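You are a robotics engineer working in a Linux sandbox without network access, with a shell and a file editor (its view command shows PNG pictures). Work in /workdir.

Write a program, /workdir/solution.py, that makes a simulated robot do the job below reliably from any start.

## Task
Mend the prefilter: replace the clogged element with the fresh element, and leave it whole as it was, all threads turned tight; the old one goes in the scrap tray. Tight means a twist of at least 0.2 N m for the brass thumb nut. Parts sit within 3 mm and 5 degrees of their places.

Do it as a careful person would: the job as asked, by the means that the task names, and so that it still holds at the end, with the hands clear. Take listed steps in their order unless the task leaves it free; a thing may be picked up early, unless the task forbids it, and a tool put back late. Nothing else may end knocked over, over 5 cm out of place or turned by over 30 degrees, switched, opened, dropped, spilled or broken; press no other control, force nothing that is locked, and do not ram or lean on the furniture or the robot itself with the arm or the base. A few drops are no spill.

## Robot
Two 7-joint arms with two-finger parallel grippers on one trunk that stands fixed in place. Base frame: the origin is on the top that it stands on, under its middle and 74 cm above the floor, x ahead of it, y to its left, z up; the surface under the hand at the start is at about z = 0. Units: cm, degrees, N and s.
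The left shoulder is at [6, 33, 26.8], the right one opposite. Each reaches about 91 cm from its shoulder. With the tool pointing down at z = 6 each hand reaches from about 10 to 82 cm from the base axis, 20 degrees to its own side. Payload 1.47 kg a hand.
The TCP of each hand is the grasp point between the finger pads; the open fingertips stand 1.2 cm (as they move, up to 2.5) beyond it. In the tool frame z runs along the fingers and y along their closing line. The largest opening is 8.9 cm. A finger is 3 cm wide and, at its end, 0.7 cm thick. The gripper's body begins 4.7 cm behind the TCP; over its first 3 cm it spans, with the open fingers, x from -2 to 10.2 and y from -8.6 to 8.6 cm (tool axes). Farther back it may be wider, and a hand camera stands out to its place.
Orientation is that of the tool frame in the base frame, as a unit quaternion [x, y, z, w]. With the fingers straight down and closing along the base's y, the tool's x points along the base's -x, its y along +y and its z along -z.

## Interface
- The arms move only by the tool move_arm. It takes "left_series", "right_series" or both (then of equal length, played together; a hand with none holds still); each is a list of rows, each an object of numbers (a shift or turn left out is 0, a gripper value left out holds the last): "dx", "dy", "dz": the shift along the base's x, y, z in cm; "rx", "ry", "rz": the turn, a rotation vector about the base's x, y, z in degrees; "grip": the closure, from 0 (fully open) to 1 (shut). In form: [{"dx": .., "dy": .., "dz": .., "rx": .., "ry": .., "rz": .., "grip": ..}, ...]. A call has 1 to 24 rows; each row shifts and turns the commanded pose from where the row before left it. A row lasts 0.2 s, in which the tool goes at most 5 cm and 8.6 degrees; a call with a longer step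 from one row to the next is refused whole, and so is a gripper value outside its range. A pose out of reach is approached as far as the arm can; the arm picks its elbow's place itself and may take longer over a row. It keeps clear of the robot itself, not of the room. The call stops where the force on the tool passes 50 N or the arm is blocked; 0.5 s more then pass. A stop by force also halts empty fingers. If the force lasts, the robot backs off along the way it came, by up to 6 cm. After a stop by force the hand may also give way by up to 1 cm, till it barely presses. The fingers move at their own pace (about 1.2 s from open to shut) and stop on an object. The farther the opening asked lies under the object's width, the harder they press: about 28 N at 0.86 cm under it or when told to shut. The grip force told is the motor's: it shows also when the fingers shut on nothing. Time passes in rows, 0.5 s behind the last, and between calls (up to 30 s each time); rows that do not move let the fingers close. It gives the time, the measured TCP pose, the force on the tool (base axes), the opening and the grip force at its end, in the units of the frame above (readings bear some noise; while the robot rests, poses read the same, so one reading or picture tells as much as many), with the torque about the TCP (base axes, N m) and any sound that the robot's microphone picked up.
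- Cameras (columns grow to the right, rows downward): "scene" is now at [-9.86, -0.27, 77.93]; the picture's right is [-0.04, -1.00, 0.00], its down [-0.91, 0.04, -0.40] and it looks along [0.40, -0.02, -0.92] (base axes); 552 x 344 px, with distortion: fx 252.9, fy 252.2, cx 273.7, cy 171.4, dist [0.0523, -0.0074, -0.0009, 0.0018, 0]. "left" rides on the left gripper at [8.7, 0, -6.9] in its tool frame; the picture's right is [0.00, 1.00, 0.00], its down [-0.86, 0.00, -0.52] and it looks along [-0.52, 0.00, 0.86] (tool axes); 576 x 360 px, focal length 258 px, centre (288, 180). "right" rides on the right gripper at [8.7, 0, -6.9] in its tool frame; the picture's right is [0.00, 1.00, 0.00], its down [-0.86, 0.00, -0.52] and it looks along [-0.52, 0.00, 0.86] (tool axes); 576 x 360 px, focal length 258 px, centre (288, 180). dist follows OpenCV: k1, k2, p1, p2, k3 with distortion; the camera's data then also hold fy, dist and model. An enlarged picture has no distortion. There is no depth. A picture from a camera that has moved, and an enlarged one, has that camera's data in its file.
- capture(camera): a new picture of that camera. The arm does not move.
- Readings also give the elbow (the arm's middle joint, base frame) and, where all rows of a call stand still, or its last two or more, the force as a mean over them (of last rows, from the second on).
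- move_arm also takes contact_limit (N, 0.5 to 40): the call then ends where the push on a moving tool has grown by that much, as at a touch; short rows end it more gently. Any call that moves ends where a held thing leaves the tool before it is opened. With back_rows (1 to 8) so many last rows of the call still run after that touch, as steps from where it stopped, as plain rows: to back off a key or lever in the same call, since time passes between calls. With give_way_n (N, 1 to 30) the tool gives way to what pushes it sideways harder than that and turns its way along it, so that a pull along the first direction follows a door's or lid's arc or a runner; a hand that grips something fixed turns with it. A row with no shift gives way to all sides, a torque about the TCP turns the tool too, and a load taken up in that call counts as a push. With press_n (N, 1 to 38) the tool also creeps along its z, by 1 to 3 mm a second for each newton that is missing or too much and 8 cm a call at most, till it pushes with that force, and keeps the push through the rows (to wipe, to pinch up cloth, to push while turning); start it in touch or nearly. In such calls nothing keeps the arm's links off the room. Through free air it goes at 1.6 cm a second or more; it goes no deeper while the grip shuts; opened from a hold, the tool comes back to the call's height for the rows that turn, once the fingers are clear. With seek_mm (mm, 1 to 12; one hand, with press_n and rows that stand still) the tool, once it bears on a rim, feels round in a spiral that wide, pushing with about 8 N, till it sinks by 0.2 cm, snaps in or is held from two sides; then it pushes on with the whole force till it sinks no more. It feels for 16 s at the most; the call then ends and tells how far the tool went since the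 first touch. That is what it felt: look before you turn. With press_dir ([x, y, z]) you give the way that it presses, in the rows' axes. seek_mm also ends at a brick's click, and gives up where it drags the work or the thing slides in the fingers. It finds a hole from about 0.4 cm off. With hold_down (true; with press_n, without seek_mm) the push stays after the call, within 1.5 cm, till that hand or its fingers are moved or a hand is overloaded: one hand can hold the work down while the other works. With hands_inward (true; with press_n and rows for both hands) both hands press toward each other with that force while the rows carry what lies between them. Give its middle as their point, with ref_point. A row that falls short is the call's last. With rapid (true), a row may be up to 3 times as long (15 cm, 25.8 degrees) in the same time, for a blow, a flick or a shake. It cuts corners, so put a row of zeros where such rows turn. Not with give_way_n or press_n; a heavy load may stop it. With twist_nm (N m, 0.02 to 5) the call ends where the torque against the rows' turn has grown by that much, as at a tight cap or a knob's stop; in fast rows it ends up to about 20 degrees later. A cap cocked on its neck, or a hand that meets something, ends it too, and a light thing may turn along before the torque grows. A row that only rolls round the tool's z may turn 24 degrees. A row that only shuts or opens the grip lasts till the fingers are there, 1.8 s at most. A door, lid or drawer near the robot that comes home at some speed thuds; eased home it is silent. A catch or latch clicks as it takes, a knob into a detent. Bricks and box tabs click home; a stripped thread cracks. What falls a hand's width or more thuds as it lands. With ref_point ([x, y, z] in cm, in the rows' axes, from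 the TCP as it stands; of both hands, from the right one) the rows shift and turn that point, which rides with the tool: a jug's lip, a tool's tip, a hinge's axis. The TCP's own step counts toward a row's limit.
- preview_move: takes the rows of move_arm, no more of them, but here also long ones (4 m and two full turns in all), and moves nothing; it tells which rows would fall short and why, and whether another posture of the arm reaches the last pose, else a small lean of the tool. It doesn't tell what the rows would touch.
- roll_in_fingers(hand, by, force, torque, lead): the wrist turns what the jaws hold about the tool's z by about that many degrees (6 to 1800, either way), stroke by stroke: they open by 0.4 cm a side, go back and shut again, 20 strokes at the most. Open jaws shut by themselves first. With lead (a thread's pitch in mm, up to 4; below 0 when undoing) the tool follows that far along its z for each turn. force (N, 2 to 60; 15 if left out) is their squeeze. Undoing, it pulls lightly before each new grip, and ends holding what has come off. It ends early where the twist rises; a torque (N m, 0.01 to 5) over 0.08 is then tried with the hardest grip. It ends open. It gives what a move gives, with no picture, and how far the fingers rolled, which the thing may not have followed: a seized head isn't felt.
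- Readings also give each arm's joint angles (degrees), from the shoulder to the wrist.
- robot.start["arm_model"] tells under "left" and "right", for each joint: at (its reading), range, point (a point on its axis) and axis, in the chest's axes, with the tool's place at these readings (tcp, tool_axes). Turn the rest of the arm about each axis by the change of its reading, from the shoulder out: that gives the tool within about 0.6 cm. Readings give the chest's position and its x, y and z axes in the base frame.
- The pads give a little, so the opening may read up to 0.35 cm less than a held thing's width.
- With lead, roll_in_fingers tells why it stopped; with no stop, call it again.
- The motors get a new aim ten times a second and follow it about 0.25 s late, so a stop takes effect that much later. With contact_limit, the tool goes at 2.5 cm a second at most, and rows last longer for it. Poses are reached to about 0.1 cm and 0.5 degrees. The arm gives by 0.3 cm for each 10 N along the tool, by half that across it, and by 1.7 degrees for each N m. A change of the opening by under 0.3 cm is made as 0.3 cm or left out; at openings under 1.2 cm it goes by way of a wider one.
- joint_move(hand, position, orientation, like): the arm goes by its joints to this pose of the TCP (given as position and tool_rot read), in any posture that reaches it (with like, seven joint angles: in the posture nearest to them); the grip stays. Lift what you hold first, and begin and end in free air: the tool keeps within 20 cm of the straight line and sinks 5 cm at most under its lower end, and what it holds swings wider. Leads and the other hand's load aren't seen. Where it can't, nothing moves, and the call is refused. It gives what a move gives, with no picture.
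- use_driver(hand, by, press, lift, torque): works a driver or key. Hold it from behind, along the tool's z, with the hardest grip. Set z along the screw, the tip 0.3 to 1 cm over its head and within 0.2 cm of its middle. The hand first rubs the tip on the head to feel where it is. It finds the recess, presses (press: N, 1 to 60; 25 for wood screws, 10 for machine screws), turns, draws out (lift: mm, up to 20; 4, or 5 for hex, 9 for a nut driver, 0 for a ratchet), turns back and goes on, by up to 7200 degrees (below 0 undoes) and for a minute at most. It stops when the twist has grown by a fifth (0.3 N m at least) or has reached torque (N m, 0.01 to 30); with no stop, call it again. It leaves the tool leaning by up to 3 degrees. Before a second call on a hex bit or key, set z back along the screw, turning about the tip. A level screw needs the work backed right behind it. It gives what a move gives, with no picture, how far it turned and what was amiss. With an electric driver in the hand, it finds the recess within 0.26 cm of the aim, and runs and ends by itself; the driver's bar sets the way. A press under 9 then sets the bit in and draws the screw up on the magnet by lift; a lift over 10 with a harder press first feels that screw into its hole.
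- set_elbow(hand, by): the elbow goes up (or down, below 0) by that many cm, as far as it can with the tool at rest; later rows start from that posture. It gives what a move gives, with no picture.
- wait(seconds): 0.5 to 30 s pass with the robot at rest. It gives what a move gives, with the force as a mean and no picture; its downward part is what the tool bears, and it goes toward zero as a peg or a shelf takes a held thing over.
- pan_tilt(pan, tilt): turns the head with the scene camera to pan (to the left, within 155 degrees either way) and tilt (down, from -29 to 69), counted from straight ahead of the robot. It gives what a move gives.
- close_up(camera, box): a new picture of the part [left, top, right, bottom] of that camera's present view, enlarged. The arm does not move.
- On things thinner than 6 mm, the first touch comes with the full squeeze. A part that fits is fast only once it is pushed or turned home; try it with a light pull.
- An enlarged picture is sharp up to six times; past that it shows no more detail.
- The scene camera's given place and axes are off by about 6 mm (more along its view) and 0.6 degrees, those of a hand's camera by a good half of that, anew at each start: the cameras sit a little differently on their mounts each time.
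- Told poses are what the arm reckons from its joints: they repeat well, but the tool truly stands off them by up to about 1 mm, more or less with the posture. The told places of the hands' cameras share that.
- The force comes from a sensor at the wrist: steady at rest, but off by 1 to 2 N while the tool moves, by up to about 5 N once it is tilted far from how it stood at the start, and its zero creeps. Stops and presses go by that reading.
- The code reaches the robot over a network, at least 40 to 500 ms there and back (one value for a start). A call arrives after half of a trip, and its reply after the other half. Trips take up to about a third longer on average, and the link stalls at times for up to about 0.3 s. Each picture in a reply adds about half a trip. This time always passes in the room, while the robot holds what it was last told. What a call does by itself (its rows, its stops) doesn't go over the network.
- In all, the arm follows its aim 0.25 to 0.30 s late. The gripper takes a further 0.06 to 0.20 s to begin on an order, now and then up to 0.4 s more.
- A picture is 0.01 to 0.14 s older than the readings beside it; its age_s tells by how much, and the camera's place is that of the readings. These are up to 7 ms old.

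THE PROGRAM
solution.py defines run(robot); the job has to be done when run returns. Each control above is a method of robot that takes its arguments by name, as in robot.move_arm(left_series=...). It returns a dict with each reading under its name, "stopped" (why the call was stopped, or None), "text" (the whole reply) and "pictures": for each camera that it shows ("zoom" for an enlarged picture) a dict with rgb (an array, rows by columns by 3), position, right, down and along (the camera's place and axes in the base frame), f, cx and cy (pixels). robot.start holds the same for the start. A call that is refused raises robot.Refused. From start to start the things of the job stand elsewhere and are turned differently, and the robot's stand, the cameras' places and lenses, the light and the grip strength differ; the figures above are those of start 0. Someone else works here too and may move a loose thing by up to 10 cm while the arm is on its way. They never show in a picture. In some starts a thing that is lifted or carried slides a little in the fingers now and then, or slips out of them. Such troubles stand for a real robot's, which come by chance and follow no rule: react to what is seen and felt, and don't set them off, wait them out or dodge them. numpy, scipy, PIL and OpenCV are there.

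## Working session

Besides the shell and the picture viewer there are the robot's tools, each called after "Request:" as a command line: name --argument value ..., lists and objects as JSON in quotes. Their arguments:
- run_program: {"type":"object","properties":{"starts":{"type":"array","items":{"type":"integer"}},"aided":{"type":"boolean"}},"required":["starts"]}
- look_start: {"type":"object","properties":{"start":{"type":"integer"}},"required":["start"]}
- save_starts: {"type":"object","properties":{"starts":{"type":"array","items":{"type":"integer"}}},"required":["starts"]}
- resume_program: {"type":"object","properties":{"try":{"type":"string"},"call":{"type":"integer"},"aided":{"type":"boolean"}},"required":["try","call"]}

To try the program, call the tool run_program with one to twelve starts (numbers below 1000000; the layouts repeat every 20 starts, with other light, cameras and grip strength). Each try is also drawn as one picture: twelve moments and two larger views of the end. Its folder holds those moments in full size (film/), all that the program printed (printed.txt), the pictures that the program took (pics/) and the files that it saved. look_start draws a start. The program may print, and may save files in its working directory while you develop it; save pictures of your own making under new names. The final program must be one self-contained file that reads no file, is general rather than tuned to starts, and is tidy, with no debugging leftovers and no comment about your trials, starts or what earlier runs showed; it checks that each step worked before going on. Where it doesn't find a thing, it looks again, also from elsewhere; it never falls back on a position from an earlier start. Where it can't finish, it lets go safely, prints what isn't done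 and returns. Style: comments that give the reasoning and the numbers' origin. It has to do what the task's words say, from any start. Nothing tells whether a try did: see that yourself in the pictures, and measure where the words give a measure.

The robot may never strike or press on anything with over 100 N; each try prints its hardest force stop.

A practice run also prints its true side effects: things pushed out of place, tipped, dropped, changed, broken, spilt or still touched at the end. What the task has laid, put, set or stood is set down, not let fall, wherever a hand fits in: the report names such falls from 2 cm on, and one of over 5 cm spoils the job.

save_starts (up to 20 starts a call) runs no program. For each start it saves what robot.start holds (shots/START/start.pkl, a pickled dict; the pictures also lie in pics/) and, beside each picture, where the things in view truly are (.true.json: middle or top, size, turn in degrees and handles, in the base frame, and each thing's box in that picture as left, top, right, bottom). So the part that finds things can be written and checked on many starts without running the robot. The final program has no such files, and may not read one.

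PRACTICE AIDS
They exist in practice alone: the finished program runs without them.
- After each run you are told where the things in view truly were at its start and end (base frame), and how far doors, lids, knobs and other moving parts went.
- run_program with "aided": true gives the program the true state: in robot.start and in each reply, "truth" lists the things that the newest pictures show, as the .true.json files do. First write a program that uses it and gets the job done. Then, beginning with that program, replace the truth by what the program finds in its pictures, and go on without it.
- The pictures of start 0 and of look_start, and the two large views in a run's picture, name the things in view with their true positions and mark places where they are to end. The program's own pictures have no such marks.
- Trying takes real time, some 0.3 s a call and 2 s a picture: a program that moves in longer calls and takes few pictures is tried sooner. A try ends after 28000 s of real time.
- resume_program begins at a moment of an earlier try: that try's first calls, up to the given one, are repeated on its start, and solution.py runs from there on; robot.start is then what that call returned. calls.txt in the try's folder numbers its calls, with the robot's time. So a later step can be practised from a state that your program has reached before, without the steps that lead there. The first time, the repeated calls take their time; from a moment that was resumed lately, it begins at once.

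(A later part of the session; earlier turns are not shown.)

```bash
cd /workdir && cat dev/a_head.py dev/b_arm.py
```

```text
"""Replace the prefilter's clogged element with the fresh one.

Both thumb nuts come off, then the cover, then the clogged element, which goes into the scrap tray; the
fresh element, the cover and the nuts go on in the opposite order. Every place is measured with the cameras.
A part that was moved or has slipped away is searched for, stood up again if it fell over, and the step is
repeated. The right hand does the work; the left one only fetches what has rolled out of the right one's reach.

Units are cm, degrees, N and N m, in the base frame. The hand's attitude is given as `phi`, the bearing of
its camera side (the fingers close across it), and `lean`, its turn about the closing line (camera side up).
"""
import contextlib
import copy
import functools
import itertools
import math
from typing import NamedTuple

import cv2
import numpy as np
from scipy.optimize import least_squares
from scipy.spatial import ConvexHull
from scipy.spatial.transform import Rotation

# ---------------------------------------------------------------- the robot's and the parts' dimensions

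OPEN = 8.88                 # the opening that the open fingers read
FINGER_TIP = 2.45           # how far nearly shut fingertips stand beyond the TCP
FINGER_HALF_WIDTH = 1.5
CAMERA = (8.7, 0.0, -6.9)   # in the tool frame
SHOULDER = {"left": np.array([6.0, 33.0]), "right": np.array([6.0, -33.0])}
SHOULDER_HEIGHT = 26.8
MIDDLE = np.array([28.0, 6.0])  # of the space between the arms that both reach well
UPPER_ARM, FOREARM = 29.77, 35.2
ELBOW_BULGE = 10.0          # how far the elbow's housing stands out from its joint
WRIST_BACK = 24.7           # the wrist's bend lies this far behind the TCP
WRIST_OFFSET = 7.6          # and this far beside the tool's axis
WRIST_RANGE = 105.0         # rolled farther from outward than this, the arm starts to swing its elbow
FAR_LEAN = 20.0             # leaning farther, the wrist nears its dead centre, where rows swing the elbow about
STROKE = 161.0              # one swing of the wrist on a nut: seven rows of 23 degrees (24 are allowed)

STUD_SPAN = 9.6
STUD_TOP = 12.8
PITCH = 0.1
HOLE_RADIUS = 0.34          # between that of the nut's bore and that of the cover's holes
SOCKET_FLOOR = 4.0          # the element and the cover's bowl both stand on it
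BAR_TOP = 11.4              # the top of the fitted cover, where the nuts sit
NUT_TOP = 13.2
CRUISE = 17.3               # at this height of the TCP the fingertips pass 1.6 cm over the nuts
HIGH = 30.0                 # and at this one they pass over the leaflet
TRAY_HALF = np.array([6.5, 5.0])
TRAY_RIM = 2.2
TRAY_FLOOR = 0.4
LEAFLET_HALF = np.array([21.0, 9.65])   # the foot of the leaflet's stand
LEAFLET_TOP = 26.5
LEAFLET_LEAN = 15.3                     # the board rises from the foot's front edge, and ends this far back


class Trouble(Exception):
    """A step did not go as planned, and can be tried again."""


class OutOfReach(Trouble):
    """The arm cannot get to a place; nothing has moved."""


class Lost(Trouble):
    """A thing was searched for everywhere, in vain."""


def wrap(angle):
    return (angle + 180.0) % 360.0 - 180.0


def unit(angle):
    return np.array([math.cos(math.radians(angle)), math.sin(math.radians(angle))])


def axes(angle):
    """The level directions along and across a bearing, as rows."""
    return np.array([unit(angle), unit(angle + 90)])


def bearing(vector):
    return math.degrees(math.atan2(vector[1], vector[0]))


def apart(a, b):
    return math.hypot(a[0] - b[0], a[1] - b[1])


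def at(xy, z):
    return np.array([xy[0], xy[1], z], float)


def cheapest(options):
    """The items of (cost, item) pairs, by rising cost."""
    return [item for _, item in sorted(options, key=lambda option: option[0])]


def frame(pose):
    """The axes of a thing whose pose is (x, y, z of its middle, bearing of its tilt, tilt, roll)."""
    return Rotation.from_euler("zyz", pose[:2:-1], degrees=True).as_matrix()


class Part(NamedTuple):
    """A round piece of a thing between two heights on its axis; `half_length` draws it out along y."""
    radius: float
    low: float
    high: float
    colour: str
    soft: bool = False
    half_length: float = 0.0

    def rim(self, z, step):
        """Rows of point and tangent round the piece at the height z."""
        turn = np.linspace(0, 2 * np.pi, 2 * max(4, round(np.pi * self.radius / step)), endpoint=False) + 0.01
        x, y = np.cos(turn), np.sin(turn)
        rows = [np.c_[self.radius * x, self.radius * y + self.half_length * np.sign(y), z + 0 * x, -y, x, 0 * x]]
        rows += [[(side * self.radius, along, z, 0, 1, 0)] for side in (-1, 1)
                 for along in np.arange(step / 2 - self.half_length, self.half_length, step)]
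        return np.vstack(rows)

    def holds(self, points):
        across = np.hypot(points[..., 0], np.maximum(abs(points[..., 1]) - self.half_length, 0))
        return (across < self.radius - 0.03) & (points[..., 2] > self.low - 1e-3) & (points[..., 2] < self.high + 1e-3)


class Kind:
    """A kind of loose thing: its shape, how it can come to rest, and where it is gripped."""

    def __init__(self, parts, holes, rests, leans, perches, above, waist, step, chance=0.5):
        self.parts = parts
        self.rests = rests          # the tilts at which it rests on a flat top
        self.leans = leans          # and those at which it can lean on a rim
        self.perches = perches      # where it can land on the filter: level, distance from the middle, tilts
        self.above = above          # the TCP's height over its top in the grip from above
        self.waist = waist          # where on its axis it is gripped when it has fallen over
        self.step = step            # the spacing of the points on its edges
        self.chance = chance        # the best score that other things reach when they are taken for it
        self.head, self.body = parts[-1], max(parts, key=lambda p: p.high - p.low)
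        self.height, self.round = self.head.high, not self.head.half_length
        self.size = max(math.hypot(p.radius + p.half_length, self.height / 2) for p in parts)
        rims = {(p.radius, z): p.rim(z, step) for p in parts for z in (p.low, p.high)}
        bores = [Part(HOLE_RADIUS, z, z, "").rim(z, step) + [0, y, 0, 0, 0, 0] for y, z in holes]
        self.rims = np.vstack([*rims.values(), *bores])
        self.hulls = {p: np.vstack([p.rim(p.low, step), p.rim(p.high, step)])[:, :3] for p in parts}
        self.hull = np.vstack(list(self.hulls.values()))

    def level(self, tilt):
        """The height of its middle over its lowest point."""
        return -self.placed(self.hull, [0, 0, 0, 0, tilt, 0])[:, 2].min()

    def nearest_rest(self, tilt):
        return min(self.rests, key=lambda rest: abs(rest - tilt))

    def placed(self, points, pose):
        return (np.asarray(points) - [0, 0, self.height / 2]) @ frame(pose).T + pose[:3]

    def contours(self, pose, eye):
        """Points on the edges that can be seen from `eye`, and the points 1 mm farther along them."""
        eye = (eye - pose[:3]) @ frame(pose) + [0, 0, self.height / 2]
        rows, away = [self.rims], math.hypot(eye[0], eye[1])
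        for part, side in itertools.product(self.parts, (-1, 1)):
            if away > part.radius and not part.half_length:
                flank = part.radius * unit(bearing(eye) + side * math.degrees(math.acos(part.radius / away)))
                rows += [[(*flank, z, 0, 0, 1)] for z in np.arange(part.low + 0.15, part.high, self.step)]
        rows = np.vstack(rows)
        rays = eye - rows[:, :3]
        rays /= np.linalg.norm(rays, axis=1, keepdims=True)
        probes = rows[:, None, :3] + rays[:, None] * np.geomspace(0.12, 7.0, 12)[:, None]
        rows = rows[~np.any([p.holds(probes).any(1) for p in self.parts if p.colour != "clear"], 0)]
        return self.placed(rows[:, :3], pose), self.placed(rows[:, :3] + 0.1 * rows[:, 3:], pose)


def element(colour):
    """A pleated cylinder with a blue foot ring. The pads take its upper 2.7 cm, well over the socket."""
    parts = [Part(1.6, 0.0, 0.6, "blue"), Part(1.6, 0.6, 4.6, colour, True), Part(1.58, 4.6, 5.0, colour, True)]
    return Kind(parts, [], [0, 90, 180], [40, 140], [(SOCKET_FLOOR, 3.0, [0, 90, 180])],
                above=-0.3, waist=2.8, step=0.45)


FRESH, CLOGGED = element("pale"), element("yellow")
# A knurled disc on a neck; it also rests at 50 degrees, on the edges of both. Gripped 0.95 cm over its
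# top, the fingertips cover the disc and stay 0.3 cm over what the neck stands on.
NUT = Kind([Part(0.7, 0.0, 0.7, "yellow"), Part(1.29, 0.7, 1.8, "yellow")], [(0, 0.0), (0, 1.8)],
           [0, 50, 90, 180], [140], [(BAR_TOP - 1.0, 6.0, [0, 50, 90, 180])], above=0.95, waist=1.25, step=0.3)
# A clear bowl under a flange and a bar with two holes; it also rests at 130 degrees, on the edges of these two.
# Gripped by the bar, the fingertips end at the flange; gripped low on the bowl, the fingers stay clear of the bar.
COVER = Kind([Part(2.4, 0.0, 6.0, "clear"), Part(2.4, 6.0, 6.3, "pale"), Part(1.4, 6.3, 7.4, "pale", False, 5.0)],
             [(y, z) for y in (-STUD_SPAN / 2, STUD_SPAN / 2) for z in (6.3, 7.4)],
             [0, 90, 130, 180], [50], [(SOCKET_FLOOR, 1.5, [0, 20]), (SOCKET_FLOOR + 2.5, 1.5, [0])],
             above=1.3, waist=2.6, step=0.7, chance=0.37)



# ---------------------------------------------------------------- the arm

def attitude(phi, lean=0.0):
    return Rotation.from_euler("yz", [180.0 + lean, phi - 180.0], degrees=True)


def closure(opening):
    return float(np.clip(1.0 - opening / OPEN, 0.0, 1.0))


def as_row(shift, turn=Rotation.identity()):
    values = [*shift, *turn.as_rotvec(degrees=True)]
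    return dict(zip(("dx", "dy", "dz", "rx", "ry", "rz"), map(float, values)))


class Aim(NamedTuple):
    """A pose of the hand."""
    pos: np.ndarray
    phi: float
    lean: float = 0.0

    rot = property(lambda self: attitude(self.phi, self.lean))

    def at_height(self, z):
        return self._replace(pos=at(self.pos, z))

    def backed(self, distance):
        return self._replace(pos=self.carry([0, 0, -distance]))

    def toward(self, other, share):
        return Aim(*(a + share * (b - a) for a, b in zip(self, other)))

    def carry(self, points):
        """Points of the tool frame, in the base frame."""
        return self.pos + self.rot.apply(points)

    def local(self, points):
        return self.rot.inv().apply(points - self.pos)


class Hand:
    """One arm. Rows are steps from the commanded pose, so that pose is tracked in `aim` and `aim_rot`."""

    def __init__(self, robot, side, wall_gaps):
        self.robot, self.side, self.wall_gaps, self.now = robot, side, wall_gaps, robot.start
        self.aim, self.aim_rot = self.pos, self.rot
        self.held = None    # the width of what it carries

    def read(self, key):
        return np.array(self.now[f"{self.side}_{key}"], float)

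    pos = property(lambda self: self.read("position"))
    rot = property(lambda self: Rotation.from_quat(self.read("tool_rot")))
    force = property(lambda self: self.read("wrist_force"))
    width = property(lambda self: float(self.read("gripper_width")))
    joints = property(lambda self: self.read("joint angles"))
    swung = property(lambda self: abs(self.joints[4]) > 10)     # under an upright elbow the forearm needs no roll
    elbow_gap = property(lambda self: self.wall_gaps(self.read("elbow")))

    def outward(self, xy):
        return bearing(np.asarray(xy)[:2] - SHOULDER[self.side])

    def roll_to(self, angle, xy):
        """This bearing as a `phi` that the wrist reaches without winding up: within half a turn of outward."""
        return self.outward(xy) + wrap(angle - self.outward(xy))

    def fold(self, aim):
        """The span from shoulder to wrist in a pose, and the elbow's gap to the walls: it leans back as they close."""
        wrist, shoulder = aim.carry([0, 0, -WRIST_BACK]), SHOULDER[self.side]
        out, up = apart(wrist, shoulder) - WRIST_OFFSET, max(wrist[2] - SHOULDER_HEIGHT, 0.0)
        span = math.hypot(out, up)
        corner = math.acos(np.clip((UPPER_ARM ** 2 + span ** 2 - FOREARM ** 2) / (2 * UPPER_ARM * span), -1, 1))
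        elbow = shoulder + UPPER_ARM * math.sin(math.atan2(out, up) - corner) * unit(self.outward(wrist))
        return span, self.wall_gaps(elbow)

    def cramped(self, aim):
        """Whether the elbow would come near a wall.

        As the arm folds up fully, to a span of 14 cm, the elbow swings out sideways; a lean lowers the wrist
        and calls for more margin against that.
        """
        span, gap = self.fold(aim)
        return span < 15.5 + 0.13 * max(aim.lean, 0) or gap < ELBOW_BULGE + 1.0

    def awkward(self, xy, slack):
        """By how much a place is too near or far for an upright grip, behind the mast, or by the other arm."""
        shoulder = SHOULDER[self.side]
        radius, to_mast = apart(xy, shoulder), np.linalg.norm(np.linspace(shoulder, xy[:2], 30), axis=1).min()
        return max(0.0, max(24.0 - radius, radius - 68.0, 10.0 - to_mast, 20.0 - apart(xy, shoulder * [1, -1])) - slack)

    @property
    def pose(self):
        camera_side, closing = self.aim_rot.as_matrix().T[:2]
        lean = math.degrees(math.asin(np.clip(camera_side[2], -1, 1)))
        return Aim(self.aim.copy(), self.roll_to(bearing(closing) + 90.0, self.aim), lean)

    def call(self, name, **args):
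        """Use a control that moves this arm; fingers that have closed up or gone slack have lost their load."""
        try:
            self.now = getattr(self.robot, name)(**args)
        finally:
            self.resync()
        if self.held and (self.width < self.held - 0.3 or self.read("finger_force") < 2.0):
            self.held = None
            raise Trouble("it slipped out of the fingers")

    def resync(self):
        """Keep the tracked pose within what the arm's accuracy and its give under force explain."""
        give = 0.08 + 0.035 * np.linalg.norm(self.force) * (not self.now.get("stopped"))
        self.aim = np.clip(self.aim, self.pos - give, self.pos + give)
        off = (self.aim_rot * self.rot.inv()).as_rotvec(degrees=True)
        off = np.where(abs(off) > 1.0, 0.0, np.clip(off, -0.4, 0.4))
        self.aim_rot = Rotation.from_rotvec(off, degrees=True) * self.rot

    def play(self, rows, **options):
        """Run any number of rows; gives the reason if they were stopped."""
        for first in range(0, len(rows), 24):
            part = rows[first:first + 24]
            for row in part:
                self.aim = self.aim + [row.get(k, 0.0) for k in ("dx", "dy", "dz")]
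                turn = [row.get(k, 0.0) for k in ("rx", "ry", "rz")]
                self.aim_rot = Rotation.from_rotvec(turn, degrees=True) * self.aim_rot
            self.call("move_arm", **{f"{self.side}_series": part}, **options)
            if self.now["stopped"]:
                break
        return self.now["stopped"]

    def rows(self, way, step, turn):
        """Rows through the poses of a way, each of at most `step` cm and `turn` degrees."""
        rows, start, last = [], self.pose, self.aim_rot
        for goal in way:
            shift, swing = goal.pos - start.pos, math.hypot(goal.phi - start.phi, goal.lean - start.lean)
            count = max(1, math.ceil(np.linalg.norm(shift) / step), math.ceil(swing / turn))
            for k in range(1, count + 1):
                rot = start.toward(goal, k / count).rot
                rows.append(as_row(shift / count, rot * last.inv()))
                last = rot
            start = goal
        return rows

    def reaches(self, way):
        rows = self.rows(way, 10.0, 25.0)
        return len(rows) <= 24 and "every row is in reach" in self.robot.preview_move(
            **{f"{self.side}_series": rows})["text"]

    def head_for(self, goal, opening=None):
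        """Go straight toward a pose through free air, as far as the arm can; gives the reason if it was stopped.

        A row can move the elbow by 1 cm, or by 3 once it has swung out sideways, so the calls get shorter as
        it nears a wall, and it is raised there.
        """
        rows = self.rows([goal], 3.0, 7.5)
        if opening is not None:
            rows[0]["grip"] = closure(opening)
        elif np.linalg.norm(goal.pos - self.aim) < 0.1 and (goal.rot * self.aim_rot.inv()).magnitude() < 0.01:
            return None
        while rows:
            before = self.elbow_gap
            count = int(np.clip((before - ELBOW_BULGE - 2) / (3 if self.swung else 1), 2, 24))
            stopped, rows = self.play(rows[:count]), rows[count:]
            if self.elbow_gap < min(ELBOW_BULGE + 7, before - 0.5):
                self.raise_elbow()
            if stopped or self.elbow_gap < min(ELBOW_BULGE, before - 0.1):
                return stopped or "the elbow is too near the wall"
        return None

    def move(self, goal, opening=None):
        stopped = self.head_for(goal, opening)
        if stopped or np.linalg.norm(self.pos - goal.pos) > 0.6:
            raise Trouble(stopped or "a pose is out of reach")

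    def raise_elbow(self):
        """Undo the elbow's swing. One of a few cm, as from a roll of the wrist, only yields to a joint move."""
        self.call("set_elbow", hand=self.side, by=10)
        if self.elbow_gap < min(ELBOW_BULGE + 5, self.fold(self.pose)[1] - 1.5) and self.aim[2] > 12.0:
            joints = self.posture(self.pose)
            if joints and abs(self.joints - joints).max() < 35:     # so near a posture, the tool stays in place
                with contextlib.suppress(self.robot.Refused):
                    self.repose(self.pose)

    def feel(self, pos, limit, step=0.4):
        """Go straight toward pos, `step` in 0.2 s, till the push has grown by `limit`; tells if it has."""
        shift = pos - self.aim
        count = max(1, math.ceil(np.linalg.norm(shift) / step))
        return bool(self.play([as_row(shift / count)] * count, contact_limit=limit))

    def settle(self, goal):
        """Trim the pose by its readings: a plain move is only good to 0.1 cm and 0.5 degrees."""
        for _ in range(4):
            shift, turn = goal.pos - self.pos, goal.rot * self.rot.inv()
            if apart(goal.pos, self.pos) < 0.035 and math.degrees(turn.magnitude()) < 0.3:
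                return
            self.play([as_row(shift, turn)])

    def grip(self, opening):
        self.held = None
        self.play([{"grip": closure(opening)}])

    def upright(self, aim):
        """The pose at which a far lean begins and ends: high up, well within reach and clear of the robot itself."""
        shoulder, outward = SHOULDER[self.side], self.outward(aim.pos)
        xy = shoulder + np.clip(apart(aim.pos, shoulder), 34.0, 60.0) * unit(outward)
        xy = MIDDLE if self.awkward(xy, 0.0) else xy
        return Aim(at(xy, HIGH), aim.phi + self.outward(xy) - outward)

    def posture(self, aim, *onward):
        """The joint angles for a pose with the elbow up, if the arm can go on smoothly through the other poses.

        They are solved on the arm's model, and kept 10 degrees short of the joints' stops.
        """
        model = {key: np.array(value) for key, value in self.robot.start["arm_model"][self.side].items()}
        limits, outward = (model["range"] + [10, -10]).T, self.outward(aim.pos)
        mirror = -1 if self.side == "left" else 1

        def misfit(joints, goal):
            pos, rot = model["tcp"], Rotation.from_matrix(model["tool_axes"].T)
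            turns = Rotation.from_rotvec(model["axis"] * (joints - model["at"])[:, None], degrees=True)
            for point, turn in zip(model["point"][::-1], turns[::-1]):
                pos, rot = point + turn.apply(pos - point), turn * rot
            return np.r_[pos + [0, 0, SHOULDER_HEIGHT] - goal.pos, 20 * (rot * goal.rot.inv()).as_rotvec(), joints[2]]

        path = [np.clip([mirror * outward, 10, 0, 110, 0, 60, mirror * wrap(outward - aim.phi)], *limits)]
        for goal in (aim, *onward):
            fit = least_squares(misfit, path[-1], bounds=limits, args=(goal,), max_nfev=40)
            if fit.cost > 0.01 or (goal is not aim and abs(fit.x - path[-1]).max() > 30):
                return None
            path.append(fit.x)
        return path[1].tolist()

    def repose(self, aim):
        """Go by the joints to a high pose, with the elbow up."""
        joints = self.posture(aim)
        if not joints:
            raise OutOfReach("the arm has no good posture there")
        self.aim, self.aim_rot = aim.pos, aim.rot
        self.call("joint_move", hand=self.side, position=aim.pos.tolist(),
                  orientation=aim.rot.as_quat().tolist(), like=joints)
        LOG("repose", aim, np.array(joints).round(), self.joints.round(), self.read("elbow").round())
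```

```bash
cd /workdir && sed -n 1,450p dev/e_job.py
```

```text
# ---------------------------------------------------------------- getting about

class Grip(NamedTuple):
    """How a thing is taken. With a `turn` the hand leans back by that much before it sets the thing down."""
    aim: Aim
    width: float
    soft: bool
    turn: float = 0.0
    square: bool = False    # upright, from above and on its middle: fit for putting it into the filter

    opening = property(lambda self: self.width + 1.8)

    def resembles(self, other):
        roll, lean = abs(self.aim.phi - other.aim.phi), abs(self.aim.lean - other.aim.lean)
        return self.width == other.width and roll < 35 and lean < 30


class Mover:
    """Moves the working hand, and what it holds, over the table without touching anything."""

    RIGHT_ASIDE = np.array([30.0, -14.0, 42.0])     # out of the head camera's view of the table
    # The left arm rests swung round to the back; it gets there high and clear of the table's things.
    LEFT_WAY = [Aim(np.array([36.0, 48.0, 36.0]), 27.0), Aim(np.array([11.0, 82.0, 32.0]), 85.0),
                Aim(np.array([-22.0, 78.0, 32.0]), 122.0)]

    def __init__(self, robot):
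        self.robot, self.table = robot, Table()
        self.left, self.right = (Hand(robot, side, self.table.wall_gaps) for side in ("left", "right"))
        self.hand, self.load, self.grip = self.right, None, None

    def shape(self, opening, lean):
        """Points on the hand and its load, in the tool frame."""
        cargo = [self.grip.aim.local(self.load.hull())] if self.load else []
        return np.vstack([hand_shape(opening, lean), *cargo])

    def rolls(self, xy, angle=0.0, every=15):
        """The values of phi that the wrist allows at xy, at steps from a bearing."""
        rolls = [self.hand.roll_to(angle + turn, xy) for turn in range(0, 360, every)]
        return [phi for phi in rolls if abs(phi - self.hand.outward(xy)) <= WRIST_RANGE + 12]

    def strain(self, aim, shape, but=(), hand=None):
        """A cost for a pose: the room that it lacks of 3 cm, and how near it takes the arm to its limits.

        A touch counts more, most of all one of the gripper's body: a fingertip that lands early may still grip.
        """
        hand = hand or self.hand
        stretch = max(0.0, apart(aim.carry([0, 0, -WRIST_BACK]), SHOULDER[hand.side]) - 65.0)
        roll, gaps = abs(aim.phi - hand.outward(aim.pos)), self.table.gaps(aim.carry(shape), but)
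        spins = aim.lean > FAR_LEAN and 1 < roll < 40   # the wrist passes its dead centre well only in the arm's plane
        room = max(0.0, 3.0 - gaps.min()) + max(0.0, -gaps.min()) + 3.0 * max(0.0, 0.3 - gaps[shape[:, 2] < 0].min())
        wrist = 0.002 * roll + 0.1 * max(0.0, roll - WRIST_RANGE + 5)
        return room + wrist + 10.0 * (spins or hand.cramped(aim)) + 0.3 * stretch

    def route(self, entry, goal):
        """Poses that lead up and across to over `entry`, if the arm can follow them and go on to the goal."""
        hand, table, start = self.hand, self.table, self.hand.pose
        shape = self.shape(max(hand.width, 6.6), max(start.lean, goal.lean))
        to_wall = min(1.0, table.wall_gaps(start.carry(shape)).min() - 0.1)
        detour = Aim(at(MIDDLE, 0), hand.outward(MIDDLE))
        for via in ([], [entry._replace(pos=start.pos)], [start._replace(pos=entry.pos)], [detour]):
            way = [start, *via, entry]
            passed = [a.toward(b, share).at_height(0) for a, b in zip(way, way[1:]) for share in np.linspace(0, 1, 16)]
            swept = np.vstack([aim.carry(shape) for aim in passed])
            z = CRUISE - FINGER_TIP - swept[:, 2].min()
            while table.room(swept + [0, 0, z], ("mast", "shoulders", "walls")) < 1.0:  # the arm minds the robot itself
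                z += 2.0
            way = [aim.at_height(max(z, aim.pos[2])) for aim in way]
            passed = [aim.at_height(z) for aim in passed[1:]] + [entry, goal]
            if (all(abs(aim.phi - hand.outward(aim.pos)) < WRIST_RANGE + 12 for aim in via)
                    and not any(hand.cramped(aim) for aim in passed)
                    and table.wall_gaps(swept).min() > to_wall and hand.reaches([*way, entry, goal])):
                return way
        return None

    def go_over(self, goals, opening=None, backs=(0.0,)):
        """Go to over the first goal in reach, or over a pose that far back along the tool; gives its number.

        The hand travels upright to a goal with a far lean, and takes up the lean by the joints.
        """
        hand = self.hand
        if hand.pose.lean > FAR_LEAN:
            self.straighten()
        for (index, goal), back in itertools.product(enumerate(goals[:30]), backs):
            entry = goal.backed(back)
            if goal.lean > FAR_LEAN:
                descent, start = [*map(entry.at_height, np.linspace(HIGH, entry.pos[2], 5)), goal], hand.upright(entry)
                way = not any(map(hand.cramped, descent)) and hand.posture(*descent) and self.route(start, start)
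            else:
                way = self.route(entry, goal)
            if way:
                LOG("go_over", index, goal, "z", way[-1].pos[2], len(way))
                hand.move(way[0])
                for aim in way[1:]:
                    hand.move(aim, opening)
                if hand.swung and abs(hand.pose.lean) < 5:
                    hand.raise_elbow()
                if goal.lean <= FAR_LEAN or self.lean_over(entry, goal):
                    return index
        raise OutOfReach("the place is out of reach")

    def lean_over(self, entry, goal):
        """Take up a far lean, and keep it if the way down is in reach: only now can that be previewed."""
        try:
            self.hand.repose(entry.at_height(HIGH))
        except self.robot.Refused:
            return False
        if self.hand.reaches([entry, goal]):
            return True
        self.straighten()
        return False

    def straighten(self):
        """After a lean, rise and bring the arm back to its usual posture."""
        hand = self.hand
        hand.feel(at(hand.aim, max(hand.aim[2], 12.0)), 10.0, 2.0)
        hand.head_for(hand.pose.at_height(max(hand.aim[2], HIGH)))
        upright = hand.upright(hand.pose)
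        if hand.aim[2] < HIGH - 1.0:    # the other arm is in the way, so it has to draw back as it rises
            hand.head_for(hand.pose._replace(pos=upright.pos))
        hand.repose(upright)

    def lower(self, pos):
        if self.hand.feel(pos, 8.0, 2.0):
            raise Trouble("something is in the hand's way")

    def rise_clear(self):
        """Rise over everything. At the end of its reach the hand must first come in."""
        hand, height = self.hand, max(LEAFLET_TOP + 9.5, self.hand.aim[2])
        if not hand.reaches([hand.pose.at_height(height)]):
            inside = MIDDLE if hand is self.right else MIDDLE + [0, 18]
            with contextlib.suppress(OutOfReach):
                self.go_over([Aim(at(inside, z), hand.outward(inside)) for z in (height, hand.aim[2], CRUISE)])
        hand.head_for(hand.pose.at_height(height))

    def rest_left(self, phi):
        self.left.move(self.LEFT_WAY[0]._replace(phi=phi))
        for aim in self.LEFT_WAY[1:]:
            self.left.repose(aim)
        self.hand = self.right

    def unwind_left(self):
        """Rest the left arm from its first pose, rolling its wrist away from the nearer stop."""
        self.rest_left(self.left.pose.phi + (-70 if self.left.joints[6] > 0 else 90))

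    def stand_aside(self):
        """Both arms out of the head camera's view, the right one in its usual posture."""
        aside = Aim(self.RIGHT_ASIDE, self.right.outward(self.RIGHT_ASIDE))
        if self.hand is self.left:
            self.rise_clear()
            self.rest_left(self.LEFT_WAY[0].phi)
        if np.linalg.norm(self.right.aim - aside.pos) > 1:
            self.rise_clear()
            self.right.head_for(aside)
            self.right.repose(aside)

    def use(self, hand):
        if hand is not self.hand and not self.load:
            self.stand_aside()
            self.hand = hand
            for aim in self.LEFT_WAY[1::-1] if hand is self.left else []:
                hand.repose(aim)

    def choose_hand(self, xy, slack=0.0, other=False):
        """Go on with the hand that reaches a place better, or with the `other` one if it is not far behind."""
        lead = self.right.awkward(xy, slack) - self.left.awkward(xy, slack)
        self.use(self.left if (lead > 0) != (other and abs(lead) < 8.0) else self.right)


# ---------------------------------------------------------------- finding things

class Finder(Mover):
    """Measures the filter and the tray, and finds the loose parts wherever and however they lie."""

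    def __init__(self, robot):
        super().__init__(robot)
        self.head, self.first_view = HeadCamera(robot, self.table.screens), None
        self.cameras = {hand: HandCamera(robot, hand, self.table.screens) for hand in (self.left, self.right)}
        self.nuts = [Thing(f"{which} nut", NUT, "home") for which in ("first", "second")]
        self.cover, self.old = Thing("cover", COVER, "home"), Thing("clogged element", CLOGGED, "home")
        self.fresh = Thing("fresh element", FRESH, "aside")
        self.things = [*self.nuts, self.cover, self.old, self.fresh]
        self.studs, self.attempt = None, 0

    camera = property(lambda self: self.cameras[self.hand])
    centre = property(lambda self: np.mean(self.studs, 0))
    axis = property(lambda self: bearing(self.studs[1] - self.studs[0]))
    tray = property(lambda self: self.table.blocks["tray"][0])

    def viewpoints(self, point, z, back):
        """Costs and poses for looking at a point. The camera looks inward, so the hand best stands `back` from it."""
        self.choose_hand(point, slack=8.0)
        width, options = self.hand.width, []
        for phi in self.rolls(point, 7 * self.attempt, 20):
            for shift in itertools.product((back, 12.0, -3.0), (0.0, -8.0, 8.0)):
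                aim = Aim(at(point[:2] + np.array(shift) @ axes(phi), z), phi)
                sight = np.linspace(point, aim.carry(CAMERA), 24)[2:]
                finger = abs(abs(aim.local(sight)) - [0.0, width / 2 + 1.0, 0.0]) < [2.0, 1.6, FINGER_TIP + 0.5]
                hidden = 0.5 * (self.table.room(sight, ("walls", "studs")) < 0) + 5.0 * finger.all(1).any()
                options.append((self.strain(aim, hand_shape(width)) + 0.07 * apart(shift, (back, 0)) + hidden, aim))
        return options

    def look_round(self, xy):
        """A wide picture of a place from 26 cm up, with the square to search in it; none where no hand gets there."""
        try:
            self.go_over(cheapest(self.viewpoints(at(xy, 3.0), 26.0, 8.0)))
        except OutOfReach:
            return
        yield self.camera.look(at(xy, 0), 19.0), xy, 14.0

    def outlooks(self, near=None):
        """Pictures to search, each with the middle and half side of its square: by the head, then by a hand."""
        if near is not None:
            yield from self.look_round(near)
        self.stand_aside()
        yield self.head.look(at(MIDDLE, 0), 28.0), MIDDLE, 26.0
        for shift in sorted(itertools.product((13, -13, 39), (13, -13, 39, -39)), key=np.linalg.norm):
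            xy = MIDDLE + shift
            if self.table.edge_gaps(xy) > -4.0 and not all(hand.awkward(xy, 8.0) for hand in self.cameras):
                yield from self.look_round(xy)

    def changes(self, colour):
        """The head's pictures of the places where it sees this colour and did not see it at first."""
        self.stand_aside()
        now, before = (Plan(view, MIDDLE, 1.5, 60.0, 0.3) for view in (self.head.look(), self.first_view))
        gain = cv2.GaussianBlur(now.maps[colour] - cv2.dilate(before.maps[colour], np.ones((3, 3))), (0, 0), 1.5)
        count, labels = cv2.connectedComponents(np.uint8((gain > 0.4) & (self.table.edge_gaps(now.points) > -3.0)))
        patches = sorted((now.points[labels == label] for label in range(1, count)), key=len, reverse=True)
        for point in (patch.mean(0) for patch in patches[:8] if len(patch) > 8):    # a quarter of a nut's outline
            yield self.head.look(point, 12.0), point[:2], 5.0

    def survey(self):
        """Chart the table and find the filter by its two nuts, then the tray and the fresh element."""
        self.stand_aside()
        self.robot.pan_tilt(pan=8, tilt=62)
        wide = self.head.look()
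        self.table.chart(wide)
        rough = next((pair for outlook in self.outlooks() for pair in find_nut_pairs(*outlook)), None)
        if rough is None:
            raise Lost("the filter is not in sight")
        self.measure_studs(rough)
        shift = at(self.centre - np.mean(rough, 0), 0)   # the hand's camera now tells how far the head's is off
        self.head.shift += shift
        self.first_view = wide.placed(wide.origin + shift, wide.axes)
        self.table.chart(self.first_view)
        self.table.note_filter(self.studs)
        for nut, stud in zip(self.nuts, self.studs):
            nut.stand(stud, BAR_TOP)
        for thing in (self.cover, self.old):
            thing.stand(self.centre, SOCKET_FLOOR, self.axis - 90)
        for thing in self.things[:-1]:
            self.table.note(thing)
        self.search_tray()
        poses = (pose for outlook in self.outlooks() for _, pose in self.guesses(self.fresh, *outlook))
        self.fresh.pose = next(poses, None)
        if self.fresh.pose is None:
            raise Lost("the fresh element is not in sight")
        self.table.note(self.fresh)
        LOG("survey", self.centre, self.axis, self.tray, self.fresh.pose, shift)

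    def measure_studs(self, studs):
        """The parts fit with 1 mm of play, so the studs and the camera's mount are measured from many rolls."""
        self.stand_aside()
        hand, camera, centre, sightings = self.hand, self.camera, np.mean(studs, 0), []
        outward = hand.outward(centre)

        def sight(index, half):
            view = camera.look(at(studs[index], NUT_TOP), NUT.head.radius + half + 0.4)
            for disc in find_discs(view, studs[index], half, NUT_TOP, NUT.head.radius, 0.55)[:1]:
                sightings.append((index, hand.pos, hand.rot, view.axes @ (at(disc.xy, NUT_TOP) - view.origin)))

        hand.move(Aim(at(centre, 36), outward + 60), OPEN)
        hand.move(hand.pose.at_height(24))
        hand.repose(Aim(hand.aim, outward + 60))
        for turn in (60, -30):
            hand.move(Aim(hand.aim, outward + turn))
            sight(0, 3.0)
            sight(1, 3.0)
        if {s[0] for s in sightings} != {0, 1}:
            raise Trouble("the nuts are not where the head saw them")
        studs, miss = camera.calibrate(sightings, studs)
        for index, turns in enumerate([(-55, 25, 105), (105, 25, -55)]):
            for turn in turns:
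                hand.move(Aim(at(studs[index], 18.0), outward + turn))
                sight(index, 0.8)
        self.studs, miss = camera.calibrate(sightings, studs)
        LOG("studs", self.studs, miss, len(sightings), camera.mount, apart(*self.studs))
        if len(sightings) < 7 or miss > 0.12 or abs(apart(*self.studs) - STUD_SPAN) > 0.25:
            raise Trouble("the sightings of the nuts disagree")

    def search_tray(self, last=None):
        """Note where the tray is; it is looked for round its last place first."""
        for view, xy, half in self.outlooks(last):
            found = find_tray(view, xy, half + 8)
            if found:
                LOG("tray", found)
                return self.table.note_tray(*found)
        raise Lost("the tray is not in sight")

    def unclaimed(self, thing, view, pose):
        """Whether no other part is known to show at this pose; the cover is too unlike the rest to matter."""
        others = [other for other in self.things if other is not thing and other.pose is not None
                  and other.place != "astray" and COVER not in (thing.kind, other.kind)]
        return all(apart(pose, view.cast(other.point(share * other.kind.height), pose[2])) > 1.5
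                   for other in others for share in (0.0, 0.5, 1.0))

    def doubt(self, kind, pose):
        """What a match loses for its place. On the pale filter a pale part stands out less, which is allowed for."""
        seated = apart(pose, self.centre) < 1.5 and abs(pose[4]) < 15
        return self.table.doubt(kind, pose) - 0.08 * (seated and kind.head.colour == "pale")

    def guesses(self, thing, view, xy, half):
        """Scored poses of the thing that this picture suggests and that no other thing explains, the best first."""
        kind = thing.kind
        found = guess_poses(view, kind, xy, half, 0.0, kind.rests + kind.leans * (self.attempt > 0))
        if apart(xy, self.centre) < half + 9:
            found += [guess for floor, reach, tilts in kind.perches
                      for guess in guess_poses(view, kind, self.centre, reach, floor, tilts)]
        found = [(score - self.doubt(kind, pose), pose) for score, pose in found if self.unclaimed(thing, view, pose)]
        LOG("  guesses", thing.name, xy, half, [(s, p[:5].round(1)) for s, p in sorted(found, key=lambda f: -f[0])[:3]])
        return sorted((guess for guess in found if guess[0] > -0.2), key=lambda guess: -guess[0])

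    def leads(self, thing):
        """Poses worth a close look: its last one, then what has changed on the table, then any likeness."""
        tried = [thing.pose]
        yield thing.pose
        if thing.kind is NUT and apart(thing.xy, self.centre) < STUD_SPAN:  # back on its stud, it shows as no change
            stud = min(self.studs, key=lambda xy: apart(xy, thing.xy))
            yield np.r_[stud, STUD_TOP, 0.0, 0.0, 0.0]
        searches = ([outlook] for outlook in self.outlooks(thing.xy))
        for outlooks in itertools.chain([self.changes(thing.kind.head.colour)], searches):
            guesses, spent = [guess for outlook in outlooks for guess in self.guesses(thing, *outlook)], len(tried)
            for score, pose in sorted(guesses, key=lambda guess: -guess[0]):
                if score > -0.14 and len(tried) < spent + 2 and all(apart(pose, other) > 2.5 for other in tried):
                    tried.append(pose)
                    yield pose

    def examine(self, thing, lead):
        """Look at a place from two sides, best 20 cm apart; gives the best score and pose for the thing there."""
        kind, views, half = thing.kind, [], 2.0 + 0.2 * thing.kind.size
        costs, aims = zip(*self.viewpoints(lead[:3], CRUISE + 0.6 * (kind.size - NUT.size), 4.0))
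        eyes = np.array([aim.carry(CAMERA) for aim in aims])
        pairs = np.add.outer(costs, costs) + 0.15 * np.maximum(20 - np.linalg.norm(eyes[:, None] - eyes, axis=-1), 0)
        order = np.argsort(pairs.min(1) + [1e-5 * abs(aim.phi - self.hand.pose.phi) for aim in aims])
        for _ in range(2):
            try:
                order = np.argsort(pairs[order[self.go_over([aims[k] for k in order])]])
            except OutOfReach:
                return -1.0, lead
            views.append(self.camera.look(lead[:3], half + 1.1 * kind.size + 1.0))
            if kind.head.colour == "yellow":    # the leaflet's white margin cannot pass for it, but it may lie there
                views[-1].screens = []
        return self.fit(thing, views, lead, half)

    def fit(self, thing, views, lead, half):
        """The best score and pose within `half` of a lead: each view's guesses are fitted to both views."""
        fits = []
        for order in (views, views[::-1]):
            guesses = self.guesses(thing, order[0], lead[:2], half)
            near = [pose for _, pose in guesses if apart(pose, lead) < half + 4]
            fits += [refine_pose(order, thing.kind, pose, self.doubt) for pose in near[:4]]
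        fits = [fit for fit in fits if any(self.unclaimed(thing, view, fit[1]) for view in views)]
        score, pose = max(fits, key=lambda fit: fit[0], default=(-1.0, lead))
        LOG("examine", thing.name, getattr(self, "hand", None) and self.hand.side, score, pose, TRUTH(thing, pose), [(s, round(p[4])) for s, p in sorted(fits, key=lambda f: -f[0])[1:]])
        return score, pose

    def locate(self, thing):
        """A true match mostly scores 0.1 to 0.35 over chance; a lesser one counts only if none is better."""
        self.table.blocks.pop(thing.name, None)
        best = (-1.0, None)
        for count, lead in enumerate(self.leads(thing)):
            fit = self.examine(thing, lead)
            if fit[0] > -0.05 and apart(fit[1], lead) > 1.5:    # at the window's edge only a part may have matched
                fit = max(fit, self.examine(thing, fit[1]), key=lambda fit: fit[0])
            best = max(best, fit, key=lambda fit: fit[0])
            if best[0] > max(0.1 - 0.025 * count, 0.02):
                break
        if best[0] < 0:
            raise Lost(f"the {thing.name} is not in sight")
        pose = thing.pose = best[1]
        # On the bare table a thing can only rest in a few ways, which is surer than the fit.
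        hull, tilt = thing.hull(), thing.kind.nearest_rest(pose[4])
        alone = self.table.room(hull * [1, 1, 0], ("walls",)) > 0.3
        if alone or (abs(pose[2] - thing.kind.level(tilt)) < 0.5 and abs(pose[4] - tilt) < 12):
            thing.stand(pose, 0.0, pose[3], tilt)
        self.table.note(thing)


# ---------------------------------------------------------------- taking and putting

class Handler(Finder):
    """Picks parts up, stands fallen ones up again, sets them down and fits them."""

    # For each way of resting: the hand's lean as it grips, and its turn. At -33 degrees the camera is 1.4 cm
    # over the table, and at 62 the gripper's body is as near to it. What stands on its head is first laid down.
    RIGHTING = {50: [(-15, 50)], 90: [(-33, 90)], 130: [(-22, 40)], 180: [(-33, 90), (-15, 77)]}
    LEANS = (0, -25, 25, 45)    # for getting at what lies close to something high
    BACK = 5.5      # this far back along the tool, the fingers are clear of any of the parts

    def __init__(self, robot):
        super().__init__(robot)
        self.blocked = []   # spots where a thing could not be put down, or stood up

    def holds(self, thing, righting):
        """All ways to take the thing, each with a cost. Those that only carry it into the open cost more."""
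        kind, (angle, tilt), right = thing.kind, thing.pose[3:5], self.hand is self.right
        top, floor = thing.point(kind.height), max(thing.hull()[:, 2].min(), 0.0)
        symmetric = kind.round and (thing.upright or tilt == 180)
        carrying = 2.3 if thing.place == "aside" else 1.5   # what was put aside lies in the open already

        def around(point, phi, lean, aside=0.0):
            """The aim whose pads get round this point, while the fingertips stay 0.2 cm over the floor."""
            cos, sin = abs(unit(lean))
            aim = Aim(Aim(point, phi, lean).carry([aside, 0, 0]), phi, lean)
            depth = max(0.8, (floor + 0.2 + FINGER_TIP * cos + FINGER_HALF_WIDTH * sin - aim.pos[2]) / cos)
            return [aim.backed(depth)] if depth < FINGER_TIP + 0.05 else []

        if thing.upright:
            square = right and (thing.place == "home" or (floor < 0.01 and tilt == 0))
            for phi in self.rolls(top, angle + 90, 15 if kind.round else 180):
                yield 0.0, Grip(Aim(top + [0, 0, kind.above], phi), 2 * kind.head.radius, kind.head.soft, square=square)
                if not (kind.round or square):      # a cover that hangs askew is held more surely by its bowl
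                    yield -0.3, Grip(Aim(thing.point(kind.body.high), phi), 2 * kind.body.radius, kind.body.soft)
        if not kind.round and 60 < tilt < 115:      # the lying cover can also be pinched by an end of its bar
            bar = kind.head
            for phi, end in itertools.product(self.rolls(top, angle + 90, 180), (-4.3, 4.3)):
                point = kind.placed([0, end, (bar.low + bar.high) / 2], thing.pose)
                yield from ((2.5, Grip(aim, bar.high - bar.low, False)) for aim in around(point, phi, 0))
        for phi in self.rolls(top, angle, 15 if symmetric or kind is NUT else 90 if kind.round else 180):
            off = 0.0 if symmetric else abs(wrap(phi - angle))
            skew = min(off, 180 - off)
            endwise = kind is not NUT and skew > 45
            point = thing.point(kind.height / 2 if endwise else kind.waist)
            grip = Grip(None, kind.height if endwise else 2 * kind.body.radius, kind.body.soft)
            ways = list(itertools.product(self.LEANS, [0], (0.0, -1.0, 1.0) if kind.round else [0.0]))
            if righting and right and (off < 1 or (tilt == 180 and skew < 1)):
                ways += [(lean, turn, 0.0) for lean, turn in self.RIGHTING.get(tilt, [])]
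            for lean, turn, aside in ways:
                if not kind.round and abs(wrap(lean + (tilt if off < 90 else -tilt))) < 55:     # the bar is in the way
                    continue
                cost = 0.0 if turn else carrying + 0.01 * abs(lean) + 0.3 * (skew > 1) + 0.5 * abs(aside)
                yield from ((cost, grip._replace(aim=aim, turn=turn)) for aim in around(point, phi, lean, aside))

    def grips(self, thing, righting):
        """The ways to take the thing, the best first; those like one that has just failed come later."""
        options = [(cost + self.strain(grip.aim, hand_shape(grip.opening, grip.aim.lean), (thing.name, "tray"))
                    + sum(map(grip.resembles, thing.misses)), grip)
                   for cost, grip in self.holds(thing, righting)]
        LOG("  grips", [(c, round(g.aim.phi - self.hand.outward(thing.xy)), g.aim.lean, g.turn) for c, g in sorted(options, key=lambda o: o[0])[:4]])
        if not options:
```

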